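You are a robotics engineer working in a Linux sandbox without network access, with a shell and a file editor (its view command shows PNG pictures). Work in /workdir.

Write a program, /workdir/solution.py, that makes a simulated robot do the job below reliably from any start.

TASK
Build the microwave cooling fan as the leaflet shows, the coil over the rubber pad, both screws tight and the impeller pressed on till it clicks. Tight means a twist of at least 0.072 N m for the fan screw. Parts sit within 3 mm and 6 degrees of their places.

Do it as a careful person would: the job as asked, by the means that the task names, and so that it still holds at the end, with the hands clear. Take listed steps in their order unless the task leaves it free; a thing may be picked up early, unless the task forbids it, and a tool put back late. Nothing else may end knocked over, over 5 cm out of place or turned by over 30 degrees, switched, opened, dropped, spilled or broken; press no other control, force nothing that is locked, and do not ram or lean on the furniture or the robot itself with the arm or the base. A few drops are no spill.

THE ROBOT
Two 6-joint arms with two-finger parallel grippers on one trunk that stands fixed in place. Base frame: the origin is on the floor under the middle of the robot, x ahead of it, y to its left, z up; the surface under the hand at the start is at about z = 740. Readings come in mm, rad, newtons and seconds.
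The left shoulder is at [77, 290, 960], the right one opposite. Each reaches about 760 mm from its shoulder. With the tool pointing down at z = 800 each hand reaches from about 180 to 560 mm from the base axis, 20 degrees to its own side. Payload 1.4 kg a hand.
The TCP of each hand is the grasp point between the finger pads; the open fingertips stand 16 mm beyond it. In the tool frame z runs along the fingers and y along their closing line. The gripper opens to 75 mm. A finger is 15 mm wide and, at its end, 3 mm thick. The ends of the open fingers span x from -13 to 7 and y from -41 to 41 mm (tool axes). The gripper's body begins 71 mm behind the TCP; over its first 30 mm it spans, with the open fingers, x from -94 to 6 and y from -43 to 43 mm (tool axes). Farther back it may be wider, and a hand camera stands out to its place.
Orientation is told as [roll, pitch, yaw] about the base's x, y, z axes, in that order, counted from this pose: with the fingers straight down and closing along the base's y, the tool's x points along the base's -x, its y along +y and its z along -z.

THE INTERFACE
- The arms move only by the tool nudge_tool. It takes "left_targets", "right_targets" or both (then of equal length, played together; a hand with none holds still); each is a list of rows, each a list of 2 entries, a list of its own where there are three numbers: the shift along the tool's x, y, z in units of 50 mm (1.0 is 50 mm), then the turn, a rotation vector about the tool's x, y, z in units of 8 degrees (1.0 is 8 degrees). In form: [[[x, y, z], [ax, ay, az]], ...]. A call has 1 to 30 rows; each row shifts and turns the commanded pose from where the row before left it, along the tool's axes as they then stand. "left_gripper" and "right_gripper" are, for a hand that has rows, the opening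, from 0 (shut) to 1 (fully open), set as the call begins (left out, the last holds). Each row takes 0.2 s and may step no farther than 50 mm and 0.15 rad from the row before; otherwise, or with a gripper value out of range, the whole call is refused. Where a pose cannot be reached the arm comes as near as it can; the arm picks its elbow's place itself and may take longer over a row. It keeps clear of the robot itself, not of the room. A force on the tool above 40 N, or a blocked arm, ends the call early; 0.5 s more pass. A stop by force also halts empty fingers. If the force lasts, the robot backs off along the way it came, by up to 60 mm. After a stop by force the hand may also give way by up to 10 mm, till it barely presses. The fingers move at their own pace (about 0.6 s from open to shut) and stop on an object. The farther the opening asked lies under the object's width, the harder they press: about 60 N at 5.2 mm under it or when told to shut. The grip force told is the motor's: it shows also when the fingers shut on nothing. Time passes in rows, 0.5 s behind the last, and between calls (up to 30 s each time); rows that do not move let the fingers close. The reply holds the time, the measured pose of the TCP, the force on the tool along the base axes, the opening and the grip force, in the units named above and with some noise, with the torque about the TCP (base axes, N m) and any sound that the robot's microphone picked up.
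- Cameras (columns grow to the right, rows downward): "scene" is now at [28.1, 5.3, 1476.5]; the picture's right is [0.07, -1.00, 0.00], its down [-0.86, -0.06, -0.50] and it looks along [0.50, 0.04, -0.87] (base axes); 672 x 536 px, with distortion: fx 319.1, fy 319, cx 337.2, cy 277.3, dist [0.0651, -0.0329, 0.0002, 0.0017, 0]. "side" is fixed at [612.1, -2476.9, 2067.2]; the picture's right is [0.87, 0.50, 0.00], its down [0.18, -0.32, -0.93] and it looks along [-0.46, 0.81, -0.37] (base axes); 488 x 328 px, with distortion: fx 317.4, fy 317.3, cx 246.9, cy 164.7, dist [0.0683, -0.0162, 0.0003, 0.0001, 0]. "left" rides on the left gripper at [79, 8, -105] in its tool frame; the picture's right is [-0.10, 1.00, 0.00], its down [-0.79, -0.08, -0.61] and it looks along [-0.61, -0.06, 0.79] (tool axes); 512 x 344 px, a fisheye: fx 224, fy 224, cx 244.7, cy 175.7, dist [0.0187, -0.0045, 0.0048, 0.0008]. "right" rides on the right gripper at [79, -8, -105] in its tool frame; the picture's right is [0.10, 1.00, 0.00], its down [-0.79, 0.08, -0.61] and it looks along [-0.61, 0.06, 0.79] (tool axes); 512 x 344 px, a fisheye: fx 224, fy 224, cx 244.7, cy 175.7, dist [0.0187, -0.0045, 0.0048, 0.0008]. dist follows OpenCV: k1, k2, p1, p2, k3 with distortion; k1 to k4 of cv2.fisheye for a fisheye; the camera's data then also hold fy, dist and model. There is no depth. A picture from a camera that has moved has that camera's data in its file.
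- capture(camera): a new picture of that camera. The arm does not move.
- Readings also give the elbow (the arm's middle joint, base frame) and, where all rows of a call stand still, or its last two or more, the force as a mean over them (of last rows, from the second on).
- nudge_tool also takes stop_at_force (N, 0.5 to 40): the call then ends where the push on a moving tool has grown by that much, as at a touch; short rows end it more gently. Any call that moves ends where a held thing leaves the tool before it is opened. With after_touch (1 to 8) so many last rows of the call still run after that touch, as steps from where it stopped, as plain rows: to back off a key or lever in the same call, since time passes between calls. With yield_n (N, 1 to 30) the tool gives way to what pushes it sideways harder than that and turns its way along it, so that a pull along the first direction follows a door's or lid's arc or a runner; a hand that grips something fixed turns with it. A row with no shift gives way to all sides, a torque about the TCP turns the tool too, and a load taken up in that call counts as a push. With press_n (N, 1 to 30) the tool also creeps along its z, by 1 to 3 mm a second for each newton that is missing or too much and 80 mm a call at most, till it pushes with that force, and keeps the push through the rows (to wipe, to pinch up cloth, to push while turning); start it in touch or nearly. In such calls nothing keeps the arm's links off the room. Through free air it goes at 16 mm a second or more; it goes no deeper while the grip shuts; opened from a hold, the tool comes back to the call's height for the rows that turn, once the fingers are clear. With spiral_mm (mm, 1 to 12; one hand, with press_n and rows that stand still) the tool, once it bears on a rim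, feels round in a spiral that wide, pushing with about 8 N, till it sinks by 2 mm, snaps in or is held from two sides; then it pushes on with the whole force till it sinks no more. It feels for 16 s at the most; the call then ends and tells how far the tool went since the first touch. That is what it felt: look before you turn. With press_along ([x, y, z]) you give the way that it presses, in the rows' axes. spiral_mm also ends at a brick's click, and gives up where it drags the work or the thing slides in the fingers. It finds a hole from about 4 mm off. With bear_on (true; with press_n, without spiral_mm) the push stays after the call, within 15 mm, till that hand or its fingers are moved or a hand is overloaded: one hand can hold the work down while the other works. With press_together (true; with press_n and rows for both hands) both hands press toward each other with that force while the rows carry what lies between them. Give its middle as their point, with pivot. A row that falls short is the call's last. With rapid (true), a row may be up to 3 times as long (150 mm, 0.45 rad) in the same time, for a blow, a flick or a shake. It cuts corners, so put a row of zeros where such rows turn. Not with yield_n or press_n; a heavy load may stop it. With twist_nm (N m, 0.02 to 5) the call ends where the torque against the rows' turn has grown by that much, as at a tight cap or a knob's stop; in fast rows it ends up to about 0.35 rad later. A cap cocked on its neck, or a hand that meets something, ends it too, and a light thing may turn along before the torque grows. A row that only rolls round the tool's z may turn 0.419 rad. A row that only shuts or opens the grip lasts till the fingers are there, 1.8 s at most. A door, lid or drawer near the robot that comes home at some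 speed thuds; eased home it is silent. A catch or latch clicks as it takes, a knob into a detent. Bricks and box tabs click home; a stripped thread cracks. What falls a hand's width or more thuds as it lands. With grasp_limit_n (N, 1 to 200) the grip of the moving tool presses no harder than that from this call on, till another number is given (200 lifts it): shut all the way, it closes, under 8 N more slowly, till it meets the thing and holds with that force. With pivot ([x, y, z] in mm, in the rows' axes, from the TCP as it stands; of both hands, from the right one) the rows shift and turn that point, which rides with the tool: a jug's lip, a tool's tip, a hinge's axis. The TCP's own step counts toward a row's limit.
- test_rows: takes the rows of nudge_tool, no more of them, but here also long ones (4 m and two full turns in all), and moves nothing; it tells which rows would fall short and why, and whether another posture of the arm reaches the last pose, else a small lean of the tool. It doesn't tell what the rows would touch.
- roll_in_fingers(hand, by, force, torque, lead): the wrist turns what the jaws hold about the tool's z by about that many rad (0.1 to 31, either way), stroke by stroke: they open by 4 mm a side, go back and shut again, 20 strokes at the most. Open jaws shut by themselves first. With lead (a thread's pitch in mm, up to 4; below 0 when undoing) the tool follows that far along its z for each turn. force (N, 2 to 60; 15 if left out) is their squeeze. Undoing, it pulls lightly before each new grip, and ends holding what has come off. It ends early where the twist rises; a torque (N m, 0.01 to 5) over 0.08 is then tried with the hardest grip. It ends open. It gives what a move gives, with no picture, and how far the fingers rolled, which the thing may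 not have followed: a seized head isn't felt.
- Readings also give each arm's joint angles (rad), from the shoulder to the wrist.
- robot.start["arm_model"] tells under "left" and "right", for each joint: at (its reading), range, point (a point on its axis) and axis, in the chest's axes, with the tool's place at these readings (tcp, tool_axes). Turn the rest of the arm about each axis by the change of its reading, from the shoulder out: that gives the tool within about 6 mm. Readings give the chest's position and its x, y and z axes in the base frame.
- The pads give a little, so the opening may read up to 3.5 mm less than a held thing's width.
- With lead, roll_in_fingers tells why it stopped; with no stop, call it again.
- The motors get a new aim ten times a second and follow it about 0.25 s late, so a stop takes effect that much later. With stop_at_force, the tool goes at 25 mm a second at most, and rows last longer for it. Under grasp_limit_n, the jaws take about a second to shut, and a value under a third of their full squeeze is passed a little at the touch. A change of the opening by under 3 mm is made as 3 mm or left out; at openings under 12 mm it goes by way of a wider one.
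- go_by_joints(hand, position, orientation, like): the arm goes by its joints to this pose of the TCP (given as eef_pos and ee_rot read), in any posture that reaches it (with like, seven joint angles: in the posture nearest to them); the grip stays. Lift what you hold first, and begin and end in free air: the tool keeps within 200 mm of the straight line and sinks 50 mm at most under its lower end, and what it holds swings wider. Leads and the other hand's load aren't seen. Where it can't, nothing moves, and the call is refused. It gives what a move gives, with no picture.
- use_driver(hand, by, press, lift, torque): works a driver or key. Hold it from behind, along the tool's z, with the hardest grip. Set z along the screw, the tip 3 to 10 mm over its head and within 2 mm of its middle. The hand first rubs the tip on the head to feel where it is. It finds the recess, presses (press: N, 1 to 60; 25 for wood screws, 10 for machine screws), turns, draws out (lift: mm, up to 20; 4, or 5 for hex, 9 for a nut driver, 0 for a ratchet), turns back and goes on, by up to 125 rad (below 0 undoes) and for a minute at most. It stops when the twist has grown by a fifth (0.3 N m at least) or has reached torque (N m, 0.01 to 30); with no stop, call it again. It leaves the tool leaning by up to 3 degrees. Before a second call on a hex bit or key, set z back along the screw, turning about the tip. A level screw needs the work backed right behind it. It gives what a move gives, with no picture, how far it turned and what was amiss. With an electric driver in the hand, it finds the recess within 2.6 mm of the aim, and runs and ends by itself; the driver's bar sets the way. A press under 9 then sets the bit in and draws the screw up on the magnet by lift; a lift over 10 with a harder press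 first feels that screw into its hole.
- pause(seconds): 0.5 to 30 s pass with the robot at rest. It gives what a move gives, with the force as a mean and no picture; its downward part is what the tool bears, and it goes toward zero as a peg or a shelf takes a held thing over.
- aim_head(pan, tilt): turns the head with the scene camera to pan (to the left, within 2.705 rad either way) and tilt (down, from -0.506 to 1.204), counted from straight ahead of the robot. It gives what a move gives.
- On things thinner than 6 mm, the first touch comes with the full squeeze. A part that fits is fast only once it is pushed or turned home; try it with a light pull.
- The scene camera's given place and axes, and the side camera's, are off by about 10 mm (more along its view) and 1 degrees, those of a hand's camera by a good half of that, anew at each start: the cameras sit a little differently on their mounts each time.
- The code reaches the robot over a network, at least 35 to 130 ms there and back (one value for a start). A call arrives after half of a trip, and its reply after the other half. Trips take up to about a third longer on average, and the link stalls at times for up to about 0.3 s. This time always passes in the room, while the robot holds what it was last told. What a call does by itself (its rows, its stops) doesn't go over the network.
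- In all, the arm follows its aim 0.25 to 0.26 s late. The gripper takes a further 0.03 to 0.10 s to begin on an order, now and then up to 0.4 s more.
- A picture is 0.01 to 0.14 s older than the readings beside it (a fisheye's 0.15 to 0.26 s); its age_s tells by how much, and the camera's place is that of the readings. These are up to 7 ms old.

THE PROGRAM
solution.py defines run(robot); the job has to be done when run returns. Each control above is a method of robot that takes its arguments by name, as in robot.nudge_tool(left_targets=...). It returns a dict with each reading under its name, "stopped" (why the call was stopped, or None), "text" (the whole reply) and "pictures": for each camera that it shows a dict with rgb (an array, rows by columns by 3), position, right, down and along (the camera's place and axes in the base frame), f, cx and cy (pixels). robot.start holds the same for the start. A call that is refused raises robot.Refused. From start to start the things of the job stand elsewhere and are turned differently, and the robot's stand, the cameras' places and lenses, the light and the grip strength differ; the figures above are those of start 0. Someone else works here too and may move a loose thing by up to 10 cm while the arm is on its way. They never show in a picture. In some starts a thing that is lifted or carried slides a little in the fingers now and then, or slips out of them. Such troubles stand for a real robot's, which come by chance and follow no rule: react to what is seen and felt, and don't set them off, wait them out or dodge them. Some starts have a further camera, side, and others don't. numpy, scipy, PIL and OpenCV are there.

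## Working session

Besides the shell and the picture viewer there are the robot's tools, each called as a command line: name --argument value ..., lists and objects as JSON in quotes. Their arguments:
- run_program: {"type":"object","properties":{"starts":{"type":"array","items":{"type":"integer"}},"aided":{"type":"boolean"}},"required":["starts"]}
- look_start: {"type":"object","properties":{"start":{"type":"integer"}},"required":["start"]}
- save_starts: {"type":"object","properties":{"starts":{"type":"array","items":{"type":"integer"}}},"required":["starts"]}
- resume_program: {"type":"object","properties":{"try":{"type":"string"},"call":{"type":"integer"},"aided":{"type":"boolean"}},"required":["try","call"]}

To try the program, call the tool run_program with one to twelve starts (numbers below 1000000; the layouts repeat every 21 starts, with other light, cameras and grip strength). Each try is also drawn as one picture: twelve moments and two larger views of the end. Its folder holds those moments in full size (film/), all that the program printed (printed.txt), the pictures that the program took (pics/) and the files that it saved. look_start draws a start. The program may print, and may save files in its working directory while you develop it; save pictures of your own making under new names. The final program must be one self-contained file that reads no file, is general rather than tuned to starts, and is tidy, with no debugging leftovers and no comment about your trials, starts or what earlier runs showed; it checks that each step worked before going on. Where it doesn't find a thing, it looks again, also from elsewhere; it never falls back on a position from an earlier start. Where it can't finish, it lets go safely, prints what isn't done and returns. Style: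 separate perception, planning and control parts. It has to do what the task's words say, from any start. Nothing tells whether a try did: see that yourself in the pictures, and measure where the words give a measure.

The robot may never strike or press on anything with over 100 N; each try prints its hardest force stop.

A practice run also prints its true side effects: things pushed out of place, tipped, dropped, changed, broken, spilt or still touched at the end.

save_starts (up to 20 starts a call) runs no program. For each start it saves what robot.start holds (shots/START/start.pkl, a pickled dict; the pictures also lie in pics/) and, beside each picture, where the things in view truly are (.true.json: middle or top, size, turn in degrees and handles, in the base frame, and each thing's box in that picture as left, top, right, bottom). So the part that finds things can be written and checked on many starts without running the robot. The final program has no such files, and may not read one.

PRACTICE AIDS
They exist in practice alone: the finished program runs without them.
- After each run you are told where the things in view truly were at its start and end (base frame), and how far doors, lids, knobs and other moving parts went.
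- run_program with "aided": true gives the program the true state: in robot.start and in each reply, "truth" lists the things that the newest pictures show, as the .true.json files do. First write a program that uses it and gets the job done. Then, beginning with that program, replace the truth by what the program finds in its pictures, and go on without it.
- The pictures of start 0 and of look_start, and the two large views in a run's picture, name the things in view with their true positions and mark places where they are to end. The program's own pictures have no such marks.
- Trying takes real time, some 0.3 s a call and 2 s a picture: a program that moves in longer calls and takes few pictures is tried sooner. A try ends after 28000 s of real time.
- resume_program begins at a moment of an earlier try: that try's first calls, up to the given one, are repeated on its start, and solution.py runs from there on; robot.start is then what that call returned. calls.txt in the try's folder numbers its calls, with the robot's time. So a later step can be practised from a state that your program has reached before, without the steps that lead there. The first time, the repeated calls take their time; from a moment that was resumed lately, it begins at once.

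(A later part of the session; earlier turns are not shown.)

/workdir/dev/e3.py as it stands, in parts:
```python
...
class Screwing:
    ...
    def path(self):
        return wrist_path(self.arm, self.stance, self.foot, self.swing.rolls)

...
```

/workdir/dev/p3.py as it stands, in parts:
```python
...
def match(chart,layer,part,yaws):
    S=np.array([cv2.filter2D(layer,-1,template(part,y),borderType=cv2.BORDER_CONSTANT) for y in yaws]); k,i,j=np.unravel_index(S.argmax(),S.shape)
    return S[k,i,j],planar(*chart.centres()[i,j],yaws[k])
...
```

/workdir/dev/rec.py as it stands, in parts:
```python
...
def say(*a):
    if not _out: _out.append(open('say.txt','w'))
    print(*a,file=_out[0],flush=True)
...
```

```bash
cd /workdir; cat src/55_swing.py src/60_arm.py
```

```text
# ======================================================================
# Planning: turning a screw with the wrist
# ======================================================================

SCREW_PAD = np.array([2.5, 0.0, 14.0])
SCREW_OPENING = 15.5


@dataclass
class Swing:
    """A posture round a screw, and the range of the last joint over which the wrist alone can turn it."""

    arm: object
    joints: np.ndarray
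    rolls: np.ndarray
    cost: float


def wrist_path(arm, joints, axis, rolls):
    """Postures that differ in the wrist alone, one for each roll, and keep the pads on a vertical axis."""
    path = np.tile(joints, (len(rolls), 1))
    path[:, 5] = rolls
    for _ in range(5):
        pads = apply(arm.calibration.tool(path), SCREW_PAD)
        effects = arm.kinematics.jacobian(path, pads)[:, :2, 3:5]
        path[:, 3:5] += np.linalg.solve(effects, (axis - pads)[:, :2, None])[..., 0]
    return path


def plan_swing(arm, foot, obstacles, relief):
    """The best strokes round a screw that stands on this spot, among these points of the assembly; or None."""
    outward = foot - arm.kinematics.root
    facing = turn(2, np.arctan2(outward[1], outward[0]))
    upright = turn(1, -np.arctan2(Kinematics.HAND[0] + SCREW_PAD[0], Kinematics.HAND[2] + SCREW_PAD[2])) @ TOOL_DOWN
    rolls, swings = np.arange(-1.8, 1.85, 0.1), []
    for forward, sideways in itertools.product(np.arange(-0.12, 0.45, 0.06), (-0.08, 0, 0.08)):
        tool = shift(*foot + 3 * UP) @ facing @ turn(1, -forward) @ turn(0, sideways) @ upright @ shift(*-SCREW_PAD)
        joints, margin = arm.calibration.joints(tool)
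        if min(margin, arm.calibration.joints(moved(tool, 18 * UP))[1]) < 0.025:
            continue
        path = wrist_path(arm, joints, foot, rolls)
        tools = arm.calibration.tool(path)
        lowest = Hand.lowest(tools, SCREW_OPENING)
        highest = apply(tools, [(SCREW_PAD[0], y, Hand.TIP + Hand.SKIN) for y in (-4.3, 4.3)])[..., 2].max(-1)
        tools[:, 2, 3] += foot[2] - lowest
        room = Hand.shape(SCREW_OPENING).distance(apply(inverse(tools), obstacles)).min(-1)
        usable = (room > 0.3) & (arm.kinematics.margin(path) > 0.02) & (relief.grade(moved(tools, 35 * UP), SCREW_OPENING) > 0)
        stretch = 4 * max(1 - arm.kinematics.bend(joints) / 0.65, 0)
        shunned = np.zeros(len(path)) + 0.3 * mishap_cost(arm, path)
        for first, last in itertools.combinations(range(len(rolls)), 2):
            window = slice(first, last + 1)
            if 5 <= last - first <= 18 and usable[window].all():
                cover = SCREW_HEAD - highest[window].max() + lowest[window].min()
                cost = (15 / (last - first) + 0.8 * max(3.2 - cover, 0) ** 2 + stretch ** 2
                        + 0.25 * max(2.5 - room[window].min(), 0) ** 2 + shunned[window].max())
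                swings.append(Swing(arm, path[(first + last) // 2], rolls[window], cost))
                swings[-1].info=(forward,sideways,cover,room[window].min(),arm.kinematics.bend(joints)) #DBG
    return cheapest(swings)


def plan_screwing(arms, bench, screw):
    """The best way to turn a screw that stands in its place in the assembly, or None."""
    others = [thing for thing, built in zip(bench.assembly[1:], bench.built) if built is not screw]
    foot = apply(bench.base.frame, np.r_[screw.frame[:2, 3], BRIDGE_TOP])
    points = np.vstack([apply(thing.frame, thing.part.shape.skin) for thing in others])
    obstacles = points[points[:, 2] > foot[2] + 1.5][::3]
    return cheapest(plan_swing(arm, foot, obstacles, bench.relief()) for arm in arms)

# ======================================================================
# Control: the arm
# ======================================================================

class Slack:
    """Learns how far each joint's command has to lead the joint: friction, sag and the load's weight."""

    STIFFNESS = np.array([80.0, 80.0, 80.0, 10.0, 10.0, 10.0])
    NOISE = np.array([2.5, 4.0, 5.0, 4.0, 2.0, 2.0]) * 1e-3

    def __init__(self, kinematics):
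        self.kinematics = kinematics
        self.state = np.r_[0, -4, -2, 0, 0, 0, 10, 27, 18, 22, 20, 19, 0] * 1e-3
        self.covariance = np.diag(np.r_[1.5, 4, 4, 3, 2, 2, 1.5, 3, 3, 3, 2, 2, 0] ** 2 * 1e-6)
        self.rest = np.zeros(6)

    def _terms(self, q, sense):
        weight = 9.81e-3 * self.kinematics.jacobian(q)[2] / self.STIFFNESS
        friction = np.ones(6)
        friction[1] += 0.06 * (self.kinematics.gravity_torques(q)[1] - 8)
        return np.c_[np.eye(6), np.diag(sense * friction), weight]

    def lead(self, q, sense=0.0):
        return self._terms(q, sense) @ self.state + self.rest * (1 - np.abs(sense))

    def friction(self, q):
        return (self.lead(q, np.ones(6)) - self.lead(q, -np.ones(6))) / 2

    def learn_creep(self, creep):
        """The big joints were to stand still, but have crept this far."""
        self.rest[:3] = np.clip(self.rest[:3] - 1.5 * creep[:3], -0.016, 0.016)

    def learn(self, q, sense, lead):
        terms = self._terms(q, sense)[sense != 0]
        if len(terms):
            self.covariance[:6, :6] += np.diag((0.15 * self.NOISE) ** 2)
            spread = terms @ self.covariance @ terms.T + np.diag(self.NOISE[sense != 0] ** 2)
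            bound = 2.5 * np.sqrt(np.diag(spread))
            gain = self.covariance @ terms.T @ np.linalg.inv(spread)
            self.state = self.state + gain @ np.clip(lead[sense != 0] - terms @ self.state, -bound, bound)
            self.covariance = self.covariance - gain @ terms @ self.covariance

    def carry(self, mass):
        self.state[12] = mass
        self.covariance[12] = self.covariance[:, 12] = 0
        self.covariance[12, 12] = (0.3 * mass) ** 2


class Arm:
    """Moves one hand along paths of true poses."""

    ROW_MM, ROW_RAD, MOST_ROWS = 50.0, np.radians(8), 30
    LONGEST_MM, LONGEST_RAD = 48.0, 0.145
    SMALLEST_MOVE, MOST_STRAIN = 0.002, 0.14
    TRIM_NOISE = np.array([0, 0, 0, 4.0, 1.8, 3.0]) * 1e-3
    LASH = np.array([1.5, 0.01, 0.01, 0.5, 0.8, 0.7]) * 1e-3
    WIND_UP = np.array([0.15, 0.05, 0.06, 0.06, 0.08, 0.07])

    def __init__(self, robot, side):
        self.robot, self.side = robot, side
        self.kinematics = Kinematics(side, robot.start)
        self.slack = Slack(self.kinematics)
        self.trim_lead, self.trims = np.array([0, 0, 0, 2.5, -1.3, -5.0]) * 1e-3, np.zeros(6)
        self.in_step = False
        self.heard = ""
        self.load = None
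        self.mishaps = []
        self.aim = self._pose_in(robot.start)
        self.motors, self.sense = self.kinematics.solve(self.aim), np.zeros(6)
        self._read(robot.start)
        view = robot.start["pictures"][side]
        axes = Rotation.from_matrix(np.array([view["right"], view["down"], view["along"]]).T).as_matrix()
        self.calibration = Calibration(self.kinematics, inverse(self.aim) @ pose(axes, view["position"]))

    @property
    def tool(self):
        return self.calibration.tool(self.joints)

    @property
    def lowest(self):
        """The height of the fingertips."""
        return Hand.lowest(self.tool, self.opening)

    @property
    def has_heard_click(self):
        return "snap" in self.heard or "click" in self.heard

    def _pose_in(self, reply):
        axes = Rotation.from_euler("xyz", reply[self.side + "_ee_rot"]).as_matrix()
        return pose(axes, reply[self.side + "_eef_pos"]) @ TOOL_DOWN

    def _read(self, reply):
        self.reply = reply
        self.opening = reply[self.side + "_gripper_width"]
        self.squeeze = reply[self.side + "_gripper_force"] #DBG
        self.moment = reply[self.side + "_moment"][2]
        angles = self.kinematics.own_angles(np.array(reply[self.side + "_joint angles"])[Kinematics.REAL_JOINTS])
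        motors = self.kinematics.refine(angles, self._pose_in(reply))
        self.sense = np.clip(self.sense + (motors - self.motors) / self.LASH, -1, 1)
        self.motors = motors
        strain = np.clip(self.kinematics.solve(self.aim) - motors, -0.08, 0.08)
        self.joints = motors - self.LASH * self.sense - self.WIND_UP * strain

    def photograph(self):
        return Picture(self.robot.capture(camera=self.side)["pictures"][self.side], self)

    def rows(self, aims, stretch):
        rows = []
        for aim in aims:
            twist = to_twist(inverse(self.aim) @ aim)
            count = int(max(norm(twist[:3]) / self.LONGEST_MM, norm(twist[3:]) / self.LONGEST_RAD) / stretch) + 1
            for stop in [blend(self.aim, aim, (i + 1) / count) for i in range(count)]:
                twist = to_twist(inverse(self.aim) @ stop)
                rows.append([(twist[:3] / self.ROW_MM).tolist(), (twist[3:] / self.ROW_RAD).tolist()])
                self.aim = stop
        return rows

    def command(self, joint_rows, opening=None, **options):
        """Sends joint commands, one for each row."""
        rows = self.rows(self.kinematics.forward(self.kinematics.within_limits(np.array(joint_rows))),
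                         3 if options.get("rapid") else 1)
        if opening is not None:
            options[self.side + "_gripper"] = float(np.clip(opening / Hand.FULL_OPENING, 0, 1))
        for first in range(0, len(rows), self.MOST_ROWS):
            reply = self.robot.nudge_tool(**{self.side + "_targets": rows[first:first + self.MOST_ROWS]}, **options)
            self.heard += reply["text"]
            stopped = str(reply["stopped"] or "")
            if stopped:
                self.aim = self._pose_in(reply)
            self.in_step &= not stopped and "out of reach" not in reply["text"]
            self._read(reply)
            if "left the tool" in stopped or self.load and self.opening < self.load.least_opening:
                raise Slipped(f"the {self.side} hand has lost its hold")
            if stopped:
                raise Stopped(f"the {self.side} arm was stopped: {stopped}")

    def resynchronise(self):
        """Gives an absolute command, so that the commanded pose is known. The hand must be in free air."""
        if not self.in_step:
            aim = self.kinematics.forward(self.joints)
            angles = Rotation.from_matrix((aim @ TOOL_DOWN)[:3, :3]).as_euler("xyz")
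            try:
                reply = self.robot.go_by_joints(hand=self.side, position=aim[:3, 3].tolist(), orientation=angles.tolist())
            except self.robot.Refused:
                return
            self.aim, self.in_step = aim, True
            self._read(reply)

    def _timed(self, path, speed):
        """Joint positions along a path, one for each row, slower toward both its ends."""
        tools = self.kinematics.forward(path)
        turns = norm(rotation_vector(tools[:-1, :3, :3].swapaxes(1, 2) @ tools[1:, :3, :3]))
        along = np.r_[0, np.cumsum(np.maximum(norm(np.diff(tools[:, :3, 3], axis=0)), 330 * turns))]
        marks = np.linspace(0, along[-1], 200)
        speeds = np.minimum(speed, np.minimum(45 + 3.5 * marks, 18 + 4 * marks[::-1]))
        times = np.r_[0, np.cumsum(np.diff(marks) / speeds[1:])]
        stops = np.interp(np.linspace(0, times[-1], 2 + int(times[-1] / 0.2))[1:], times, marks)
        return np.stack([np.interp(stops, along, angles) for angles in path.T], -1)

    def follow(self, path, speed=225.0, press=0.0, free=True, wait=0, **options):
        """Follows a path of joint angles, leading each joint by its friction.

        The hand first waits for some rows, and at the end the shoulder pushes on downward by press (mm).
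        """
        reached, sense, travelled = self.joints, np.zeros(6), np.zeros(6)
        commands = []
        for q in self._timed(np.vstack([reached, path]), speed):
            way = np.where(np.abs(q - reached) > self.SMALLEST_MOVE, np.sign(q - reached), sense)
            step = np.where(way * (q - reached) > 0, q - reached, 0)
            reached, travelled, sense = reached + step, np.where(way == sense, travelled, 0) + step, way
            commands.append(reached + self.slack.lead(q, sense))
        first = np.sign(np.round((commands[0] - self.joints - self.slack.lead(self.joints)) / 0.01))
        start = [self.joints + self.slack.lead(self.joints, share * first) for share in [0.0] * wait + [0.7]]
        end = [commands[-1], commands[-1], reached + self.slack.lead(reached)]
        if press:
            end = [commands[-1], commands[-1] + self._lowering(press / 2)] + [self._pressing(reached, press)] * 2
        self.command(start + commands + end, **options)
        if free and not press and self.kinematics.bend(reached) > 0.45:
            self.slack.learn(reached, sense * (np.abs(travelled) > 0.012), commands[-1] - self.joints)

    def line_to(self, goal, start=None):
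        start = self.tool if start is None else start
        path = straight(self.calibration, start, goal)
        if path is None:
            ends, margins = self.calibration.joints(np.array([start, goal]))
            if margins[1] < 0.005:
                raise Failed(f"the {self.side} arm does not reach there")
            return joint_line(*ends)
        return path

    def glide(self, *goals, speed=120.0, **options):
        """Goes in straight lines through these poses."""
        self.follow(np.vstack([self.line_to(goal, start) for start, goal in zip((None, *goals), goals)]), speed, **options)

    def land(self, *goals, speed=80.0, tolerance=3.5):
        """Glides, and comes anew from a little higher while it ends too far off."""
        target = apply(goals[-1], Hand.PAD)
        for attempt in range(3):
            self.glide(*goals, speed=speed)
            error = apply(self.tool, Hand.PAD) - target
            say('     land', now(), error, 'bend %.2f'%self.kinematics.bend(self.joints)) #DBG
            if norm(error) < tolerance + 1.5 * attempt:
                return
            self.rise(10 - min(error[2], 5))
            goals = [moved(goals[-1], -0.6 * np.clip(error, -5, 5))]

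    def sweep(self, path, opening=None, press=0.0):
        """Sets the fingers, then turns the wrist quickly along a path. The shoulder may press down meanwhile."""
        stops = np.vstack([self.joints, path[(len(path) - 1) % 2::2]])
        senses = np.clip(np.diff(stops, axis=0) * (0, 0, 0, 1, 1, 1) / self.SMALLEST_MOVE, -1, 1) + SHOULDER * bool(press)
        rows = [q + self.slack.lead(q, sense) + self._lowering(press) for q, sense in zip(stops[1:], senses)]
        start = np.r_[path[0, :3], self.joints[3:]]
        waiting = [] if opening is None else [start + self.slack.lead(start)] * 3
        self.command(waiting + rows + rows[-1:], opening, rapid=True)

    def grip(self, opening, **options):
        """Shuts or opens the fingers, the arm's command staying as it is."""
        self.command([self.kinematics.solve(self.aim)], opening, **options)

    def take(self, load):
        self.load = load
        self.slack.carry(load.part.mass)

    def release(self, opening):
        self.load = None
        self.slack.carry(0.0)
        self.grip(min(opening, Hand.FULL_OPENING), grasp_limit_n=200)

    def rise(self, height, speed=120.0):
        """Goes straight up, or by the shoulder where that is out of reach."""
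        path = straight(self.calibration, self.tool, raised(self.calibration, self.tool, height))
        self.follow(joint_line(self.joints, self.joints - self._lowering(height)) if path is None else path, speed, free=False)

    def _lowering(self, depth):
        """The turn of the shoulder that lowers the hand by this much."""
        return SHOULDER * depth / -self.kinematics.jacobian(self.joints)[2, 1]

    def _yielding(self, q, force):
        """How far the joints give under a force that the fingertips exert."""
        return self.kinematics.jacobian(q, apply(self.kinematics.forward(q), Hand.PAD))[:3].T @ force * 1e-3 / Slack.STIFFNESS

    def _pressing(self, q, depth):
        """The command that presses down by the shoulder while friction keeps the other joints still."""
        lowering = self._lowering(depth)
        braced = self._yielding(q, -UP)
        bound = 0.6 * self.slack.friction(q)
        return q + self.slack.lead(q, SHOULDER) + lowering + np.clip(braced * lowering[1] / braced[1], -bound, bound) * (1 - SHOULDER)

    def _lowered_to(self, point, height):
        """The joint angles at which the shoulder alone has brought a point of the hand to this height."""
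        q = self.joints
        for _ in range(3):
            place = apply(self.calibration.tool(q), point)
            q = q + SHOULDER * (height - place[2]) / self.kinematics.jacobian(q, place)[2, 1]
        return q

    def hover_for(self, goal, gap):
        """The pose from which the shoulder alone lowers the hand to the goal."""
        q, _ = self.calibration.joints(goal)
        return self.calibration.tool(q + SHOULDER * gap / self.kinematics.jacobian(q)[2, 1])

    def trim(self, goal, point, tolerance, span=0.0, tries=3, level=False):
        """Corrects with the wrist where a point of the hand will come down, or where it is if it stays level.

        The span (mm) weighs the hand's turn. Returns how far (mm) it still misses.
        """
        target = apply(goal, point)
        weights = np.array([1, 1, 0, 9, 9, span])
        for attempt in range(tries + 1):
            q = self.joints if level else self._lowered_to(point, target[2])
            tool = self.calibration.tool(q)
            error = weights * np.r_[target - apply(tool, point), rotation_vector(goal[:3, :3] @ tool[:3, :3].T)]
            miss = norm(error[[0, 1, 5]])
            if miss < tolerance * (1 + 0.25 * attempt) or attempt == tries:
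                return miss
            effects = self.kinematics.jacobian(q, target)
            effects = weights[:, None] * (effects - (not level) * np.outer(effects[:, 1], effects[2] / effects[2, 1]))
            steps = [np.linalg.solve(e.T @ e + np.diag([1, 1, 1, 1, 1, 60.0]), e.T @ error)
                     for e in (effects * np.r_[0, 0, 0, used] for used in itertools.product((0, 1), repeat=3))]
            self._step_wrist(min(steps[1:], key=lambda step: norm(error - effects @ step) ** 2 + 60 * step[5] ** 2
                                 + (norm(effects.T) ** 2) @ (self.TRIM_NOISE * (step != 0)) ** 2))

    def _step_wrist(self, step):
        """Lands wrist joints finely: each backs off, and then comes to its goal from the same side as ever."""
        q, motors, used = self.joints, self.motors, 1.0 * (step != 0)
        back = q + step - 0.018 * used + self.slack.lead(q, -used)
        stroke = q + step + self.slack.lead(q, used) + self.trim_lead * used
        self.command([back] * (2 if np.abs(step).max() < 0.03 else 3) + [stroke] * 3 + [q + step + self.slack.lead(q)])
        say('     wrist', now(), self.side, (step*1e3).round()[3:], 'short', ((q+step-self.joints)*used*1e3).round(1)[3:], 'lead', ((self.trim_lead+self.slack.lead(q,used))*1e3).round()[3:], 'creep', ((self.motors-motors)*1e3).round(1)[:3], 'rest', (self.slack.rest*1e3).round()[:3]) #DBG
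        self.slack.learn_creep(self.motors - motors)
        self.trims += used
        self.trim_lead += used * np.clip(q + step - self.joints, -0.012, 0.012) / np.clip(self.trims + 0.5, 1, 4)

    def dip(self, point, height, press, opening=None):
        """Lowers a point of the hand to this height by the shoulder alone, and presses on by some mm."""
        q, end = self.joints, self._pressing(self._lowered_to(point, height), press)
        start = q + self.slack.lead(q, SHOULDER)
        self.command([start + share * (end - start) for share in (0.15, 0.45, 0.75, 1, 1)], opening)

    def rub(self, strength=3.0):
        """Keeps pressing while it pushes sideways all round, ever harder, till the part finds its guide."""
        pressing = self.kinematics.solve(self.aim)
        angles, forces = np.arange(14) * 1.87, np.linspace(1.2, strength, 14)
        self.command([pressing + self._yielding(self.joints, force * np.array([np.cos(a), np.sin(a), 0])) * (1, 0, 1, 1, 1, 6)
                      for a, force in zip(angles, forces)] + [pressing])

    def push(self, force, rows=5):
        """Presses down with this force (N), aslant only as far as the wrist would be overstrained otherwise."""
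        q, start = self.joints, self.kinematics.solve(self.aim)
        yielding, sideways = self._yielding(q, -force * UP), np.array([self._yielding(q, way) for way in np.eye(3)[:2]]).T
        excess = (yielding - np.clip(yielding, -self.MOST_STRAIN, self.MOST_STRAIN))[3:5]
        yielding -= sideways @ np.linalg.lstsq(sideways[3:5], excess, rcond=0.2)[0]
        end = q + self.slack.lead(q, np.clip(yielding / self.slack.friction(q), -1, 1) * (SHOULDER + 0.5 * (1 - SHOULDER))) + yielding
        self.command(np.linspace(start, end, rows + 1)[1:])

    def ease(self, rows=2):
        """Takes the strain off the arm where it is."""
        self.command(np.linspace(self.kinematics.solve(self.aim), self.joints + self.slack.lead(self.joints), rows + 1)[1:])
```

```bash
cd /workdir; cat src/00_head.py src/10_kin.py src/22_hand.py
```

```text
"""Builds the microwave cooling fan from the parts scattered on the bench.

Lengths are in mm and angles in rad. A pose is a 4x4 matrix.
"""
import contextlib
import copy
import itertools
from dataclasses import astuple, dataclass, field, replace
from functools import cached_property, lru_cache

import cv2
import numpy as np
from scipy.optimize import least_squares
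from scipy.spatial import ConvexHull
from scipy.spatial.transform import Rotation

cv2.setNumThreads(1)

TABLE_Z = 740.0
SIDES = ("left", "right")
UP = np.array([0.0, 0.0, 1.0])
HEADINGS = np.arange(24) * np.pi / 12


class Failed(Exception):
    """A step did not work; the message says what was seen or felt."""


class Slipped(Failed):
    """What the fingers held has left them."""


class Stopped(Failed):
    """An arm has been stopped on its way."""


class Gone(Failed):
    """A thing is not where it was last seen."""

    def __init__(self, thing):
        super().__init__(f"the {thing.part.name} is not where it was")
        self.thing = thing


# ======================================================================
# Geometry
# ======================================================================

def pose(rotation=None, position=None):
    out = np.eye(4)
    if rotation is not None:
        out[:3, :3] = rotation
    if position is not None:
        out[:3, 3] = position
    return out


def shift(x, y, z):
    return pose(position=(x, y, z))


def moved(frame, step):
    """The frame shifted by a step given in the axes of its parent."""
    return pose(position=step) @ frame


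def inverse(frame):
    return np.linalg.inv(frame)


def apply(frame, points):
    """Points given in a frame, or in each of several frames, in the parent's axes."""
    points = np.asarray(points, float)
    origin = frame[..., None, :3, 3] if frame.ndim > 2 and points.ndim > 1 else frame[..., :3, 3]
    return points @ frame[..., :3, :3].swapaxes(-1, -2) + origin


def rotation(vector):
    return cv2.Rodrigues(np.asarray(vector, float))[0]


def rotation_vector(matrix):
    return Rotation.from_matrix(matrix).as_rotvec()


def from_twist(twist):
    return pose(rotation(twist[3:]), twist[:3])


def to_twist(frame):
    return np.r_[frame[:3, 3], rotation_vector(frame[:3, :3])]


def turn(axis, angle):
    """Poses turned about the x, y or z axis (0, 1, 2), one for each angle."""
    angle = np.asarray(angle, float)
    i, j = (axis + 1) % 3, (axis + 2) % 3
    out = np.tile(np.eye(4), angle.shape + (1, 1))
    out[..., i, i] = out[..., j, j] = np.cos(angle)
    out[..., j, i] = np.sin(angle)
    out[..., i, j] = -np.sin(angle)
    return out


def planar(x, y, yaw=0.0, z=TABLE_Z):
    return shift(x, y, z) @ turn(2, yaw)


def heading(frame):
    return np.arctan2(frame[1, 0], frame[0, 0])


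def lean(frame):
    return np.arccos(np.clip(frame[2, 2], -1, 1))


def unit(vectors):
    return vectors / np.maximum(norm(vectors)[..., None], 1e-12)


def norm(vectors):
    return np.linalg.norm(vectors, axis=-1)


def wrap(angle, period=2 * np.pi):
    return (angle + period / 2) % period - period / 2


def blend(start, end, share):
    turned = rotation_vector(start[:3, :3].T @ end[:3, :3])
    return pose(start[:3, :3] @ rotation(turned * share),
                start[:3, 3] + share * (end[:3, 3] - start[:3, 3]))


def along_ray(frame, eye, rise, point=(0, 0, 0)):
    """The frame moved along the line of sight from the eye to one of its points, so that it rises by this much."""
    way = apply(frame, point) - eye
    return moved(frame, way * rise / way[2])


def spread(shifts, turns, about=np.eye(4)):
    """The covariance of a twist, from standard deviations along and about the axes of a frame in the thing."""
    axes, point = about[:3, :3], about[:3, 3]
    carry = np.block([[axes, np.cross(point, axes.T).T], [np.zeros((3, 3)), axes]])
    return carry @ np.diag(np.r_[np.broadcast_to(shifts, 3), np.broadcast_to(turns, 3)] ** 2) @ carry.T


def lattice(spacing, *extents):
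    """All points of a grid that reaches this far either way along each axis."""
    axes = [np.arange(-(e // spacing), e // spacing + 1) * spacing for e in extents]
    return np.stack(np.meshgrid(*axes, indexing="ij"), -1).reshape(-1, len(extents)).astype(float)


TOOL_DOWN = pose(np.diag([-1.0, 1.0, -1.0]))


def tool_pose(position, yaw=0.0, pitch=0.0):
    """A tool pointing down. Yaw 0 has the camera on the -x side; a negative pitch lowers it."""
    return shift(*position) @ turn(2, yaw) @ turn(1, pitch) @ TOOL_DOWN


# ======================================================================
# Kinematics
# ======================================================================

class Kinematics:
    """One arm. The left arm's angles are mirrored so that both arms share the formulas."""

    SHOULDER = 20.0
    UPPER = 264.0
    FORE = np.array([245.0, 60.0])
    WRIST = 74.0
    HAND = np.array([44.0, 0.0, 166.3])
    REAL_JOINTS = [0, 1, 3, 4, 5, 6]

    def __init__(self, side, start):
        self.sign = np.array([-1, 1, 1, 1, -1, -1] if side == "left" else [1] * 6)
        self.root = np.array([60.0, 300.0 if side == "left" else -300.0, 960.0])
        limits = np.array(start["arm_model"][side]["range"])[self.REAL_JOINTS]
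        self.mirror_at = np.array([0, 0, 0, 0, np.pi if side == "left" else 0, 0])
        self.limits = np.sort(self.own_angles(limits.T).T, axis=1)

    def own_angles(self, angles):
        return self.mirror_at + self.sign * angles

    def frames(self, q):
        """The frame after each joint, and the tool's."""
        q = np.moveaxis(np.asarray(q, float), -1, 0)
        right_angle = np.pi / 2
        out = [shift(*self.root) @ turn(2, q[0])]
        out.append(out[-1] @ shift(self.SHOULDER, 0, 0) @ turn(1, q[1]))
        out.append(out[-1] @ shift(0, 0, self.UPPER) @ turn(1, q[2] - right_angle))
        out.append(out[-1] @ shift(self.FORE[0], 0, self.FORE[1]) @ turn(1, q[3] - right_angle))
        out.append(out[-1] @ shift(0, 0, -self.WRIST) @ turn(0, right_angle - q[4]))
        out.append(out[-1] @ turn(2, -q[5]))
        out.append(out[-1] @ TOOL_DOWN @ shift(*self.HAND))
        return out

    def forward(self, q):
        return self.frames(q)[-1]

    def jacobian(self, q, point=None):
        """How a point of the hand (rows 0 to 2) and the hand's turn (3 to 5) follow each joint."""
        frames = self.frames(q)
        point = frames[-1][..., :3, 3] if point is None else point
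        axes = np.stack([sign * frame[..., :3, column] for frame, column, sign
                         in zip(frames, (2, 1, 1, 1, 0, 2), (1, 1, 1, 1, -1, -1))], -2)
        arms = np.stack([point - frame[..., :3, 3] for frame in frames[:6]], -2)
        return np.swapaxes(np.concatenate([np.cross(axes, arms), axes], -1), -1, -2)

    def solve(self, tools):
        """The joint angles for tool poses; the elbow is straight where they are out of reach."""
        axes = tools[..., :3, :3]
        wrist = tools[..., :3, 3] - axes @ self.HAND - self.root
        swing = np.arctan2(wrist[..., 1], wrist[..., 0])
        local = turn(2, -swing)[..., :3, :3] @ axes @ TOOL_DOWN[:3, :3]
        pitch = np.arctan2(local[..., 0, 2], local[..., 2, 2])
        sideways = np.arcsin(np.clip(-local[..., 1, 2], -1, 1))
        roll = np.arctan2(local[..., 1, 0], local[..., 1, 1])
        out = np.hypot(wrist[..., 0], wrist[..., 1]) - self.SHOULDER + self.WRIST * np.sin(pitch)
        up = wrist[..., 2] + self.WRIST * np.cos(pitch)
        fore = norm(self.FORE)
        cosine = (out ** 2 + up ** 2 - self.UPPER ** 2 - fore ** 2) / (2 * self.UPPER * fore)
        bend = np.arccos(np.clip(cosine, -1, 1))
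        shoulder = np.arctan2(out, up) - np.arctan2(fore * np.sin(bend), self.UPPER + fore * np.cos(bend))
        elbow = bend + np.arctan2(self.FORE[1], self.FORE[0])
        return np.stack([swing, shoulder, elbow, pitch - shoulder - elbow + np.pi, np.pi / 2 - sideways, -roll], -1)

    def within_limits(self, q):
        low, high = self.limits[:, 0] + 0.012, self.limits[:, 1] - 0.012
        low[2] = max(low[2], np.arctan2(self.FORE[1], self.FORE[0]) + 0.02)
        return np.clip(q, low, high)

    def bend(self, q):
        """How far the elbow is from being straight."""
        return q[..., 2] - np.arctan2(self.FORE[1], self.FORE[0])

    def margin(self, q):
        """How far (rad) the joints stay inside their limits, the elbow from being straight and the hand from the trunk."""
        x, y, z = np.moveaxis(apply(self.forward(q), Hand.CORNERS), -1, 0)
        trunk = (x - np.where(np.abs(y) > 420, 50, np.where(z < 955, 152, 112))).min(-1) / 400
        return np.minimum.reduce([np.minimum(q - self.limits[:, 0], self.limits[:, 1] - q).min(-1), (self.bend(q) - 0.2) / 3, trunk])

    def refine(self, q, tool):
        """Joint angles that agree best with both the angle readings and the finer pose reading."""
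        here = self.forward(q)
        error = np.r_[tool[:3, 3] - here[:3, 3], rotation_vector(tool[:3, :3] @ here[:3, :3].T)]
        jacobian = self.jacobian(q)
        noise = np.diag([0.1] * 3 + [0.0007] * 3) ** 2 / 0.001 ** 2
        return q + jacobian.T @ np.linalg.solve(jacobian @ jacobian.T + noise, error)

    def gravity_torques(self, q):
        """Rough torque (N m) of the arm's weight on each joint."""
        frames = self.frames(q)
        at = [frame[..., :3, 3] for frame in frames]
        hand = (frames[6] @ np.array([-35.0, 0.0, -80.0, 1.0]))[..., :3]
        masses = ((1.47, (at[1] + at[2]) / 2, 2), (0.98, (at[2] + at[3]) / 2, 3),
                  (0.47, at[4], 4), (1.1, 0.35 * at[4] + 0.65 * hand, 6))
        torques = 0.0
        for mass, point, joints in masses:
            torques = torques - 9.81e-3 * mass * self.jacobian(q, point)[..., 2, :] * (np.arange(6) < joints)
        return torques



class Hand:
    """The gripper in the tool's frame."""

    TIP = 16.0
    FRONT = 6.5
    BACK = -4.2
    SKIN = 1.0
    PAD = np.array([0.0, 0.0, 12.0])
    FULL_OPENING = 75.0
    # Up the finger: z, its thickness, the x of its back edge and how far its inner face recedes.
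    PROFILE = np.array([[TIP, 2.65, BACK, 0.0], [4.0, 4.75, -15.5, 0.0], [-12.0, 7.55, -30.0, 0.9],
                        [-29.0, 14.6, -45.2, 1.9], [-50.0, 23.2, -64.0, 3.0], [-58.0, 24.5, -72.0, 3.0]])
    CASING = [((-94, 7), (-45, 45), (-101, -70)), ((-78, -10), (-34, 34), (-235, -101)), ((-76, 7), (-45, 45), (-70, -57)),
              ((55, 102), (-31, 31), (-142, -90)), ((-10, 75), (-22, 22), (-150, -122))]
    CORNERS = np.array([corner for extent in CASING for corner in itertools.product(*extent)], float)

    @classmethod
    def finger(cls, opening, side, levels):
        """Corners of one finger, four at each of the chosen levels of the profile."""
        return np.array([[(x, side * (opening / 2 + y), z) for x, y in
                          ((cls.FRONT, gap), (cls.FRONT, thick), (back, thick), (back, gap))]
                         for z, thick, back, gap in cls.PROFILE[levels]])

    @classmethod
    @lru_cache(maxsize=64)
    def shape(cls, opening):
        shape = Shape()
        for side in (-1, 1):
            corners = cls.finger(opening, side, slice(None))
            shape.block(corners[:3].reshape(-1, 3)).block(corners[2:].reshape(-1, 3))
            shape.line(corners[0, 0], *corners[:5, 1])
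            if opening > 30:
                shape.line(corners[0, 0], *corners[:4, 3])
        wide = max(45, opening / 2 + 25)
        shape.block(list(itertools.product((-94, 7), (-wide, wide), (-72, -57))))
        shape.block(list(itertools.product((-12, 7), (-opening / 2 - 1, opening / 2 + 1), (-57, -45))))
        for extent in cls.CASING[:2]:
            shape.block(list(itertools.product(*extent)))
        return shape

    @classmethod
    @lru_cache(maxsize=64)
    def finger_points(cls, opening):
        """Points all over the fingers, densest at their ends."""
        points = []
        for side in (-1, 1):
            corners = cls.finger(opening, side, slice(None))
            for z in np.r_[16:-12:-4, -12:-60:-7.5]:
                ring = np.apply_along_axis(lambda c: np.interp(-z, -cls.PROFILE[:, 0], c), 0, corners)
                spacing = 4 + (cls.TIP - z) / 14
                points += [ring, *(between(a, b, spacing) for a, b in zip(ring, np.roll(ring, 1, 0)))]
        return np.vstack(points)

    @classmethod
    @lru_cache(maxsize=1)
    def casing_points(cls):
        points = []
        for extent in cls.CASING:
            grid = np.meshgrid(*(np.linspace(a, b, 2 + int((b - a) / 16)) for a, b in extent), indexing="ij")
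            grid = np.stack(grid, -1).reshape(-1, 3)
            points.append(grid[(grid[..., None] == extent).any((1, 2))])
        return np.vstack(points)

    @classmethod
    def lowest(cls, tools, opening):
        """The height of the lowest corner of the fingertips."""
        corners = np.vstack([cls.finger(opening, side, [0])[0] for side in (-1, 1)]) + (0, 0, cls.SKIN)
        return apply(tools, corners)[..., 2].min(-1)
```

```bash
cd /workdir; ls -la --time-style=full-iso runs/026_start251 | head -20; ls -la --time-style=full-iso solution.py; for s in 233 242 245 249 250 251 252 255 257 258 268; do echo $s $(stat -c %y runs/026_start$s/say.txt | cut -c12-19) $(tail -1 runs/026_start$s/calls.txt | cut -c1-60); done; cat dev/rec.py dev/r5.py
```

```text
total 26216
drwxr-xr-x  5 agent agent    4096 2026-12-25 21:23:04.061931420 +0000 .
drwxr-xr-x 90 agent agent    4096 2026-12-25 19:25:26.317633736 +0000 ..
-rw-r--r--  1 agent agent   26075 1970-01-01 00:00:00.000000000 +0000 calls.txt
-rw-r--r--  1 agent agent 1105337 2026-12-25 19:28:26.360968300 +0000 ck_0.pkl
-rw-r--r--  1 agent agent 1105877 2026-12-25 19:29:57.101645157 +0000 ck_1.pkl
-rw-r--r--  1 agent agent 1108030 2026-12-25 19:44:06.133680968 +0000 ck_10.pkl
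-rw-r--r--  1 agent agent 1108438 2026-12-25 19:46:34.233687215 +0000 ck_11.pkl
-rw-r--r--  1 agent agent 1109004 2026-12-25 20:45:40.205836778 +0000 ck_11t.pkl
-rw-r--r--  1 agent agent 1108846 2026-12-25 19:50:26.137696996 +0000 ck_12.pkl
-rw-r--r--  1 agent agent 1106302 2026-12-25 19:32:19.642406445 +0000 ck_2.pkl
-rw-r--r--  1 agent agent 1106512 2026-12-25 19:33:58.137655324 +0000 ck_3.pkl
-rw-r--r--  1 agent agent 1106717 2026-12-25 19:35:01.017657976 +0000 ck_4.pkl
-rw-r--r--  1 agent agent 1106922 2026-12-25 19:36:08.301660814 +0000 ck_5.pkl
-rw-r--r--  1 agent agent 1107126 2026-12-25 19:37:06.249663258 +0000 ck_6.pkl
-rw-r--r--  1 agent agent 1107331 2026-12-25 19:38:52.949667759 +0000 ck_7.pkl
-rw-r--r--  1 agent agent 1107536 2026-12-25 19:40:10.881671046 +0000 ck_8.pkl
-rw-r--r--  1 agent agent 1107741 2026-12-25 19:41:44.353674988 +0000 ck_9.pkl
-rw-r--r--  1 agent agent 1109004 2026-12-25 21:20:49.353925738 +0000 ck_end.pkl
-rw-r--r--  1 agent agent 1105337 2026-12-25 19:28:30.825641518 +0000 ck_g.pkl
-rw-r--r-- 1 agent agent 147141 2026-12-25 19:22:08.057594136 +0000 solution.py
233 20:50:07 1162 1900.2 s nudge_tool
242 21:01:57 987 1623.6 s nudge_tool
245 21:16:42 1036 1789.6 s nudge_tool
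249 21:04:47 1012 1900.8 s nudge_tool
250 21:12:09 1079 1814.4 s nudge_tool
251 21:20:49 1134 1900.8 s nudge_tool
252 20:09:30 674 1215.6 s nudge_tool
255 21:05:04 937 1598.8 s nudge_tool
257 20:43:10 874 1543.6 s nudge_tool
258 21:19:44 1084 1901.3 s nudge_tool
268 21:20:15 1125 1900.4 s nudge_tool

import pickle as _pickle, zlib as _zlib, os as _os, time as _time
np.set_printoptions(precision=2,suppress=True,linewidth=170)
class Recorder:
    def __init__(s,robot): s._r=robot; s.start=robot.start; s.Refused=robot.Refused; s.log=[]; s.first=0; s.truth=robot.start.get('truth'); s.all=[]; s.note()
    def note(s):
        for t in s.truth or []:
            s.all=[o for o in s.all if o['name']!=t['name'] or norm(np.array(o['centre'])-t['centre'])>6]+[t]
    def __getattr__(s,name):
        def call(**k):
            r=getattr(s._r,name)(**k); s.log.append((name,k,{a:b for a,b in r.items() if a not in('pictures',)}))
            extra=[l for l in r['text'].split('\n') if l and 'joints allow' not in l and not l.startswith(('left_','right_','chest','head','t:','truth','The truth'))]
            extra=[l for l in extra if "stops so far" not in l]
            if extra and name!="capture": say('    >>',now(),name,' | '.join(extra)[:330])
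            if r.get('t',0)>CAP[0]: CAP[0]=1e9; raise RuntimeError('time cap')
            if r.get('truth'): s.truth=r['truth']; s.note()
            return r
        return call
    def save(s): _pickle.dump((s.start,s.log),open('log.pkl','wb'))
def true_things(truth,name):
    truth=truth['things'] if isinstance(truth,dict) else truth
    return [planar(*t['centre'][:2],np.radians(t['yaw'])) for t in truth if t['name']==name]
_out=[]
def say(*a):
    if not _out: _out.append(open('say.txt','w'))
    print(*a,file=_out[0],flush=True)
PARTS={p.name:p for p in list(globals().values()) if isinstance(p,Part)}
class _P(_pickle.Pickler):
    def persistent_id(s,o):
        if isinstance(o,Recorder): return 'robot'
        if isinstance(o,type) and globals().get(o.__name__) is o and o.__module__==Recorder.__module__: return o.__name__
        if 'PARTS' in globals() and isinstance(o,Part): return 'part:'+o.name
        if isinstance(o,np.ndarray) and o.dtype==np.uint8 and o.ndim==3 and o.size>3e5:
            h='%08x%08x'%(_zlib.crc32(o.tobytes()),_zlib.adler32(o.tobytes())); p=f'/workdir/store/{h}.npy'
            if not _os.path.exists(p): np.save(p,o)
            return 'rgb:'+h
    def reducer_override(s,o):
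        if type(o).__module__==Recorder.__module__ and not isinstance(o,type) and hasattr(o,'__dict__') and not callable(o):
            return _copyreg._reconstructor,(type(o),object,None),{k:v for k,v in vars(o).items() if k not in('tones','clear','skin','ball','reply','heard')}|({'heard':''} if hasattr(o,'heard') else {})
        return NotImplemented
import copyreg as _copyreg
def checkpoint(robot,name,state):
    _P(open(f'ck_{name}.pkl','wb')).dump(state); say('CHECKPOINT',name,'call',robot.first+len(robot.log),'t',max([r.get('t',0) for _,_,r in robot.log[-9:]]+[0]),'cpu %.0f'%_time.process_time())
def restore(robot,path):
    class U(_pickle.Unpickler):
        def persistent_load(s,i): return robot if i=='robot' else np.load(f'/workdir/store/{i[4:]}.npy') if i.startswith('rgb:') else PARTS[i[5:]] if i.startswith('part:') else globals()[i]
    return U(open(path,'rb')).load()

import os as _os
def claim():
    for i in range(99):
        try: _os.mkdir(f'/workdir/claims/{i}'); return i
        except FileExistsError: pass

DBG=[]; SEEN=[]; ROBOT=[]
def now(): return '[%d]'%(ROBOT[0].first+len(ROBOT[0].log)) if ROBOT else ''
def seen(tag,sight,fit,before,*more):
    if not ROBOT: return
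    d=fit.frame[:3,3]-before[:3,3]; r=rotation_vector(fit.frame[:3,:3]@before[:3,:3].T)
    say('  ~',now(),tag,'q%.2f n%d'%(fit.quality,fit.count),'d',d.round(1),(r*1e3).round().astype(int),*more)
    im=draw([(sight,fit.frame)],size=300,pad=14); cv2.putText(im,now()+tag,(2,12),0,.42,(0,0,255),1); _os.makedirs('seen',exist_ok=True); SEEN.append(tag); n='seen/%04d_%03d'%(ROBOT[0].first+len(ROBOT[0].log),len(SEEN)); cv2.imwrite(n+'.jpg',im); _P(open(n+'.pkl','wb')).dump((tag,sight,fit,before))
def draw(items,scale=4,pad=12,size=None,gamma=.7,flip=True):
    """items: (sight, frame)"""
    pts=[s.edges(M)[1:] for s,M in items]; rgb=items[0][0].picture.rgb
    A=np.vstack([p for p,_ in pts]+[np.empty((0,2))])
    if not len(A): A=np.array([[0,0],[512,344]])
    lo=np.maximum(A.min(0)-pad,0).astype(int); hi=np.minimum(A.max(0)+pad,[512,344]).astype(int)
    if size: scale=size/(hi-lo).max()
    im=cv2.resize((255*(rgb[lo[1]:hi[1],lo[0]:hi[0],::-1]/255.)**gamma).astype(np.uint8),None,fx=scale,fy=scale,interpolation=cv2.INTER_CUBIC)
    for (px,n),col in zip(pts,[(0,255,0),(255,0,255),(255,255,0),(0,0,255)]*9):
        for p,m in zip((px-lo+.5)*scale-.5,n):
            t=np.array([m[1],-m[0]])*1.5; cv2.line(im,tuple(np.rint((p-t)*8).astype(int)),tuple(np.rint((p+t)*8).astype(int)),col,1,cv2.LINE_AA,3)
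    return np.ascontiguousarray(im[::-1,::-1]) if flip else im

NAMES={'rubber grommet':GROMMET,'brass spacer':SPACER,'thrust collar':COLLAR,'flat bearing bridge':FLAT_BRIDGE,'blue bearing bridge':BLUE_BRIDGE,'fan rotor':ROTOR,'fan stator':STATOR,'fan impeller':IMPELLER,'fan screw':SCREW,'fan base':BASE}
def report(robot,reach=75):
    """true poses, in the base's frame, of what is near the base"""
    B=[t for t in robot.truth or [] if t['name']=='fan base']
    if not B: return say('   truth: no base in view')
    F=inverse(planar(*B[0]['centre'][:2],np.radians(B[0]['yaw']))); out=[]
    for t in robot.truth:
        p=apply(F,t['centre'])
        if norm(p[:2])<reach and t is not B[0]: out.append('%s(%.0f %.0f %.0f y%d t%d)'%(t['name'].split()[-1],*p,(t['yaw']-B[0]['yaw']+180)%360-180,t['tilt']))
    say('   truth: base',B[0]['centre'],B[0]['yaw'],B[0]['tilt'],*out)
def screws(robot,z=790): return ' '.join('(z%d y%d t%d)'%(t['centre'][2]-740,t['yaw'],t['tilt']) for t in robot.truth or [] if t['name']=='fan screw' and t['centre'][2]>z)
SQUEEZES=[14,20,20]
CAP=[1900]
import resource as _resource, traceback as _tb
_run, _persist, _survey = run, persist, survey
def survey(crew):
    CREW.append(crew); _survey(crew); checkpoint(ROBOT[0],'0',crew); say('missing',[p.name for p in Bench.SEARCH_ORDER if crew.bench.missing(p)])
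def persist(crew, step, *a):
    _persist(crew, step, *a); report(ROBOT[0]); checkpoint(ROBOT[0],str(LEAFLET.index(a[0])+1)+'t'*(step is tighten) if a else 'g',crew)
CREW=[]
def run(robot):
    robot=Recorder(robot); ROBOT.append(robot)
    try: _run(robot)
    except Exception: say('CRASH',_tb.format_exc()); print('CRASH')
    finally:
        say('END rss %d MB'%(_resource.getrusage(0).ru_maxrss/1024)); report(robot); robot.save()
        if CREW: checkpoint(robot,'end',CREW[0])
```

```bash
cd /workdir; cat > dev/w1.py <<'E'
import sys,glob,os,re
for d in sorted(glob.glob(f'/workdir/runs/{sys.argv[1]}*')):
    ck=[(m[1],int(m[2]),float(m[3]),float(m[4])) for l in open(d+'/say.txt') for m in [re.match(r'CHECKPOINT (\S+) call (\d+) t (\S+) cpu (\S+)',l)] if m]
    w={n:os.path.getmtime(f'{d}/ck_{n}.pkl') for n,*_ in ck}
    sel=[c for c in ck if c[0] in ('0','10','11','12','11t','12t','13','14','end')]
    print(d[-3:],' '.join('%s:%dc/%ds/%.1fx'%(b[0],b[1]-a[1],b[2]-a[2],(w[b[0]]-w[a[0]])/max(b[2]-a[2],1)) for a,b in zip(sel,sel[1:])),'cpu',ck[-1][3])
E
python dev/w1.py 026; python - <<'E'
import pickle,numpy as np
s=pickle.load(open('/workdir/shots/0/start.pkl','rb'))
print(np.round(s['arm_model']['left']['range'],2),np.round(s['arm_model']['right']['range'],2))
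E
```

```text
233 10:566c/921s/2.0x 11:34c/51s/2.6x 12:115c/173s/1.8x 11t:239c/380s/5.2x end:140c/244s/2.7x cpu 76.0
242 10:306c/485s/2.0x 11:41c/63s/2.6x 12:82c/135s/2.9x 11t:232c/355s/7.1x 12t:192c/339s/4.0x 13:34c/52s/2.2x 14:26c/41s/2.1x end:5c/11s/0.7x cpu 68.0
245 10:340c/585s/2.2x 11:49c/78s/2.3x 12:52c/84s/2.8x 11t:204c/357s/7.3x 12t:263c/463s/4.2x 13:29c/40s/1.9x 14:27c/40s/2.8x end:4c/8s/0.9x cpu 68.0
249 10:561c/1019s/2.2x 11:104c/201s/2.3x 12:46c/81s/2.0x end:234c/466s/6.3x cpu 112.0
250 10:306c/509s/2.1x 11:95c/154s/2.1x 12:44c/75s/2.3x 11t:271c/434s/5.4x 12t:205c/357s/5.8x 13:37c/54s/1.5x 14:47c/73s/1.8x end:4c/10s/1.1x cpu 76.0
251 10:319c/520s/1.8x 11:40c/63s/2.4x 12:52c/85s/2.7x 11t:357c/598s/5.5x end:298c/495s/4.3x cpu 67.0
252 10:384c/631s/2.5x 11:122c/206s/2.8x end:100c/244s/1.3x cpu 116.0
255 10:291c/486s/2.0x 11:26c/40s/2.1x 12:52c/84s/2.3x 11t:287c/478s/6.3x 12t:154c/278s/4.9x 13:25c/39s/2.2x 14:29c/44s/2.0x end:4c/9s/0.8x cpu 60.0
257 10:319c/545s/2.6x 11:72c/130s/2.3x 12:70c/116s/3.3x 11t:138c/253s/5.7x 12t:136c/254s/2.8x 13:42c/57s/1.5x 14:24c/35s/2.2x end:4c/8s/0.8x cpu 63.0
258 10:369c/627s/2.2x 11:42c/71s/3.7x 12:221c/398s/3.2x 11t:227c/416s/7.0x end:157c/260s/3.3x cpu 77.0
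268 10:353c/590s/2.2x 11:43c/77s/2.5x 12:44c/75s/1.8x 11t:356c/579s/5.1x end:262c/442s/4.9x cpu 66.0
[[-2.58  3.02]
 [-1.54  2.06]
 [ 0.    0.  ]
 [ 0.03  3.05]
 [-1.54  1.54]
 [ 0.03  3.11]
 [-2.06  2.06]] [[-2.58  3.02]
 [-1.54  2.06]
 [ 0.    0.  ]
 [ 0.03  3.05]
 [-1.54  1.54]
 [ 0.03  3.11]
 [-2.06  2.06]]
```

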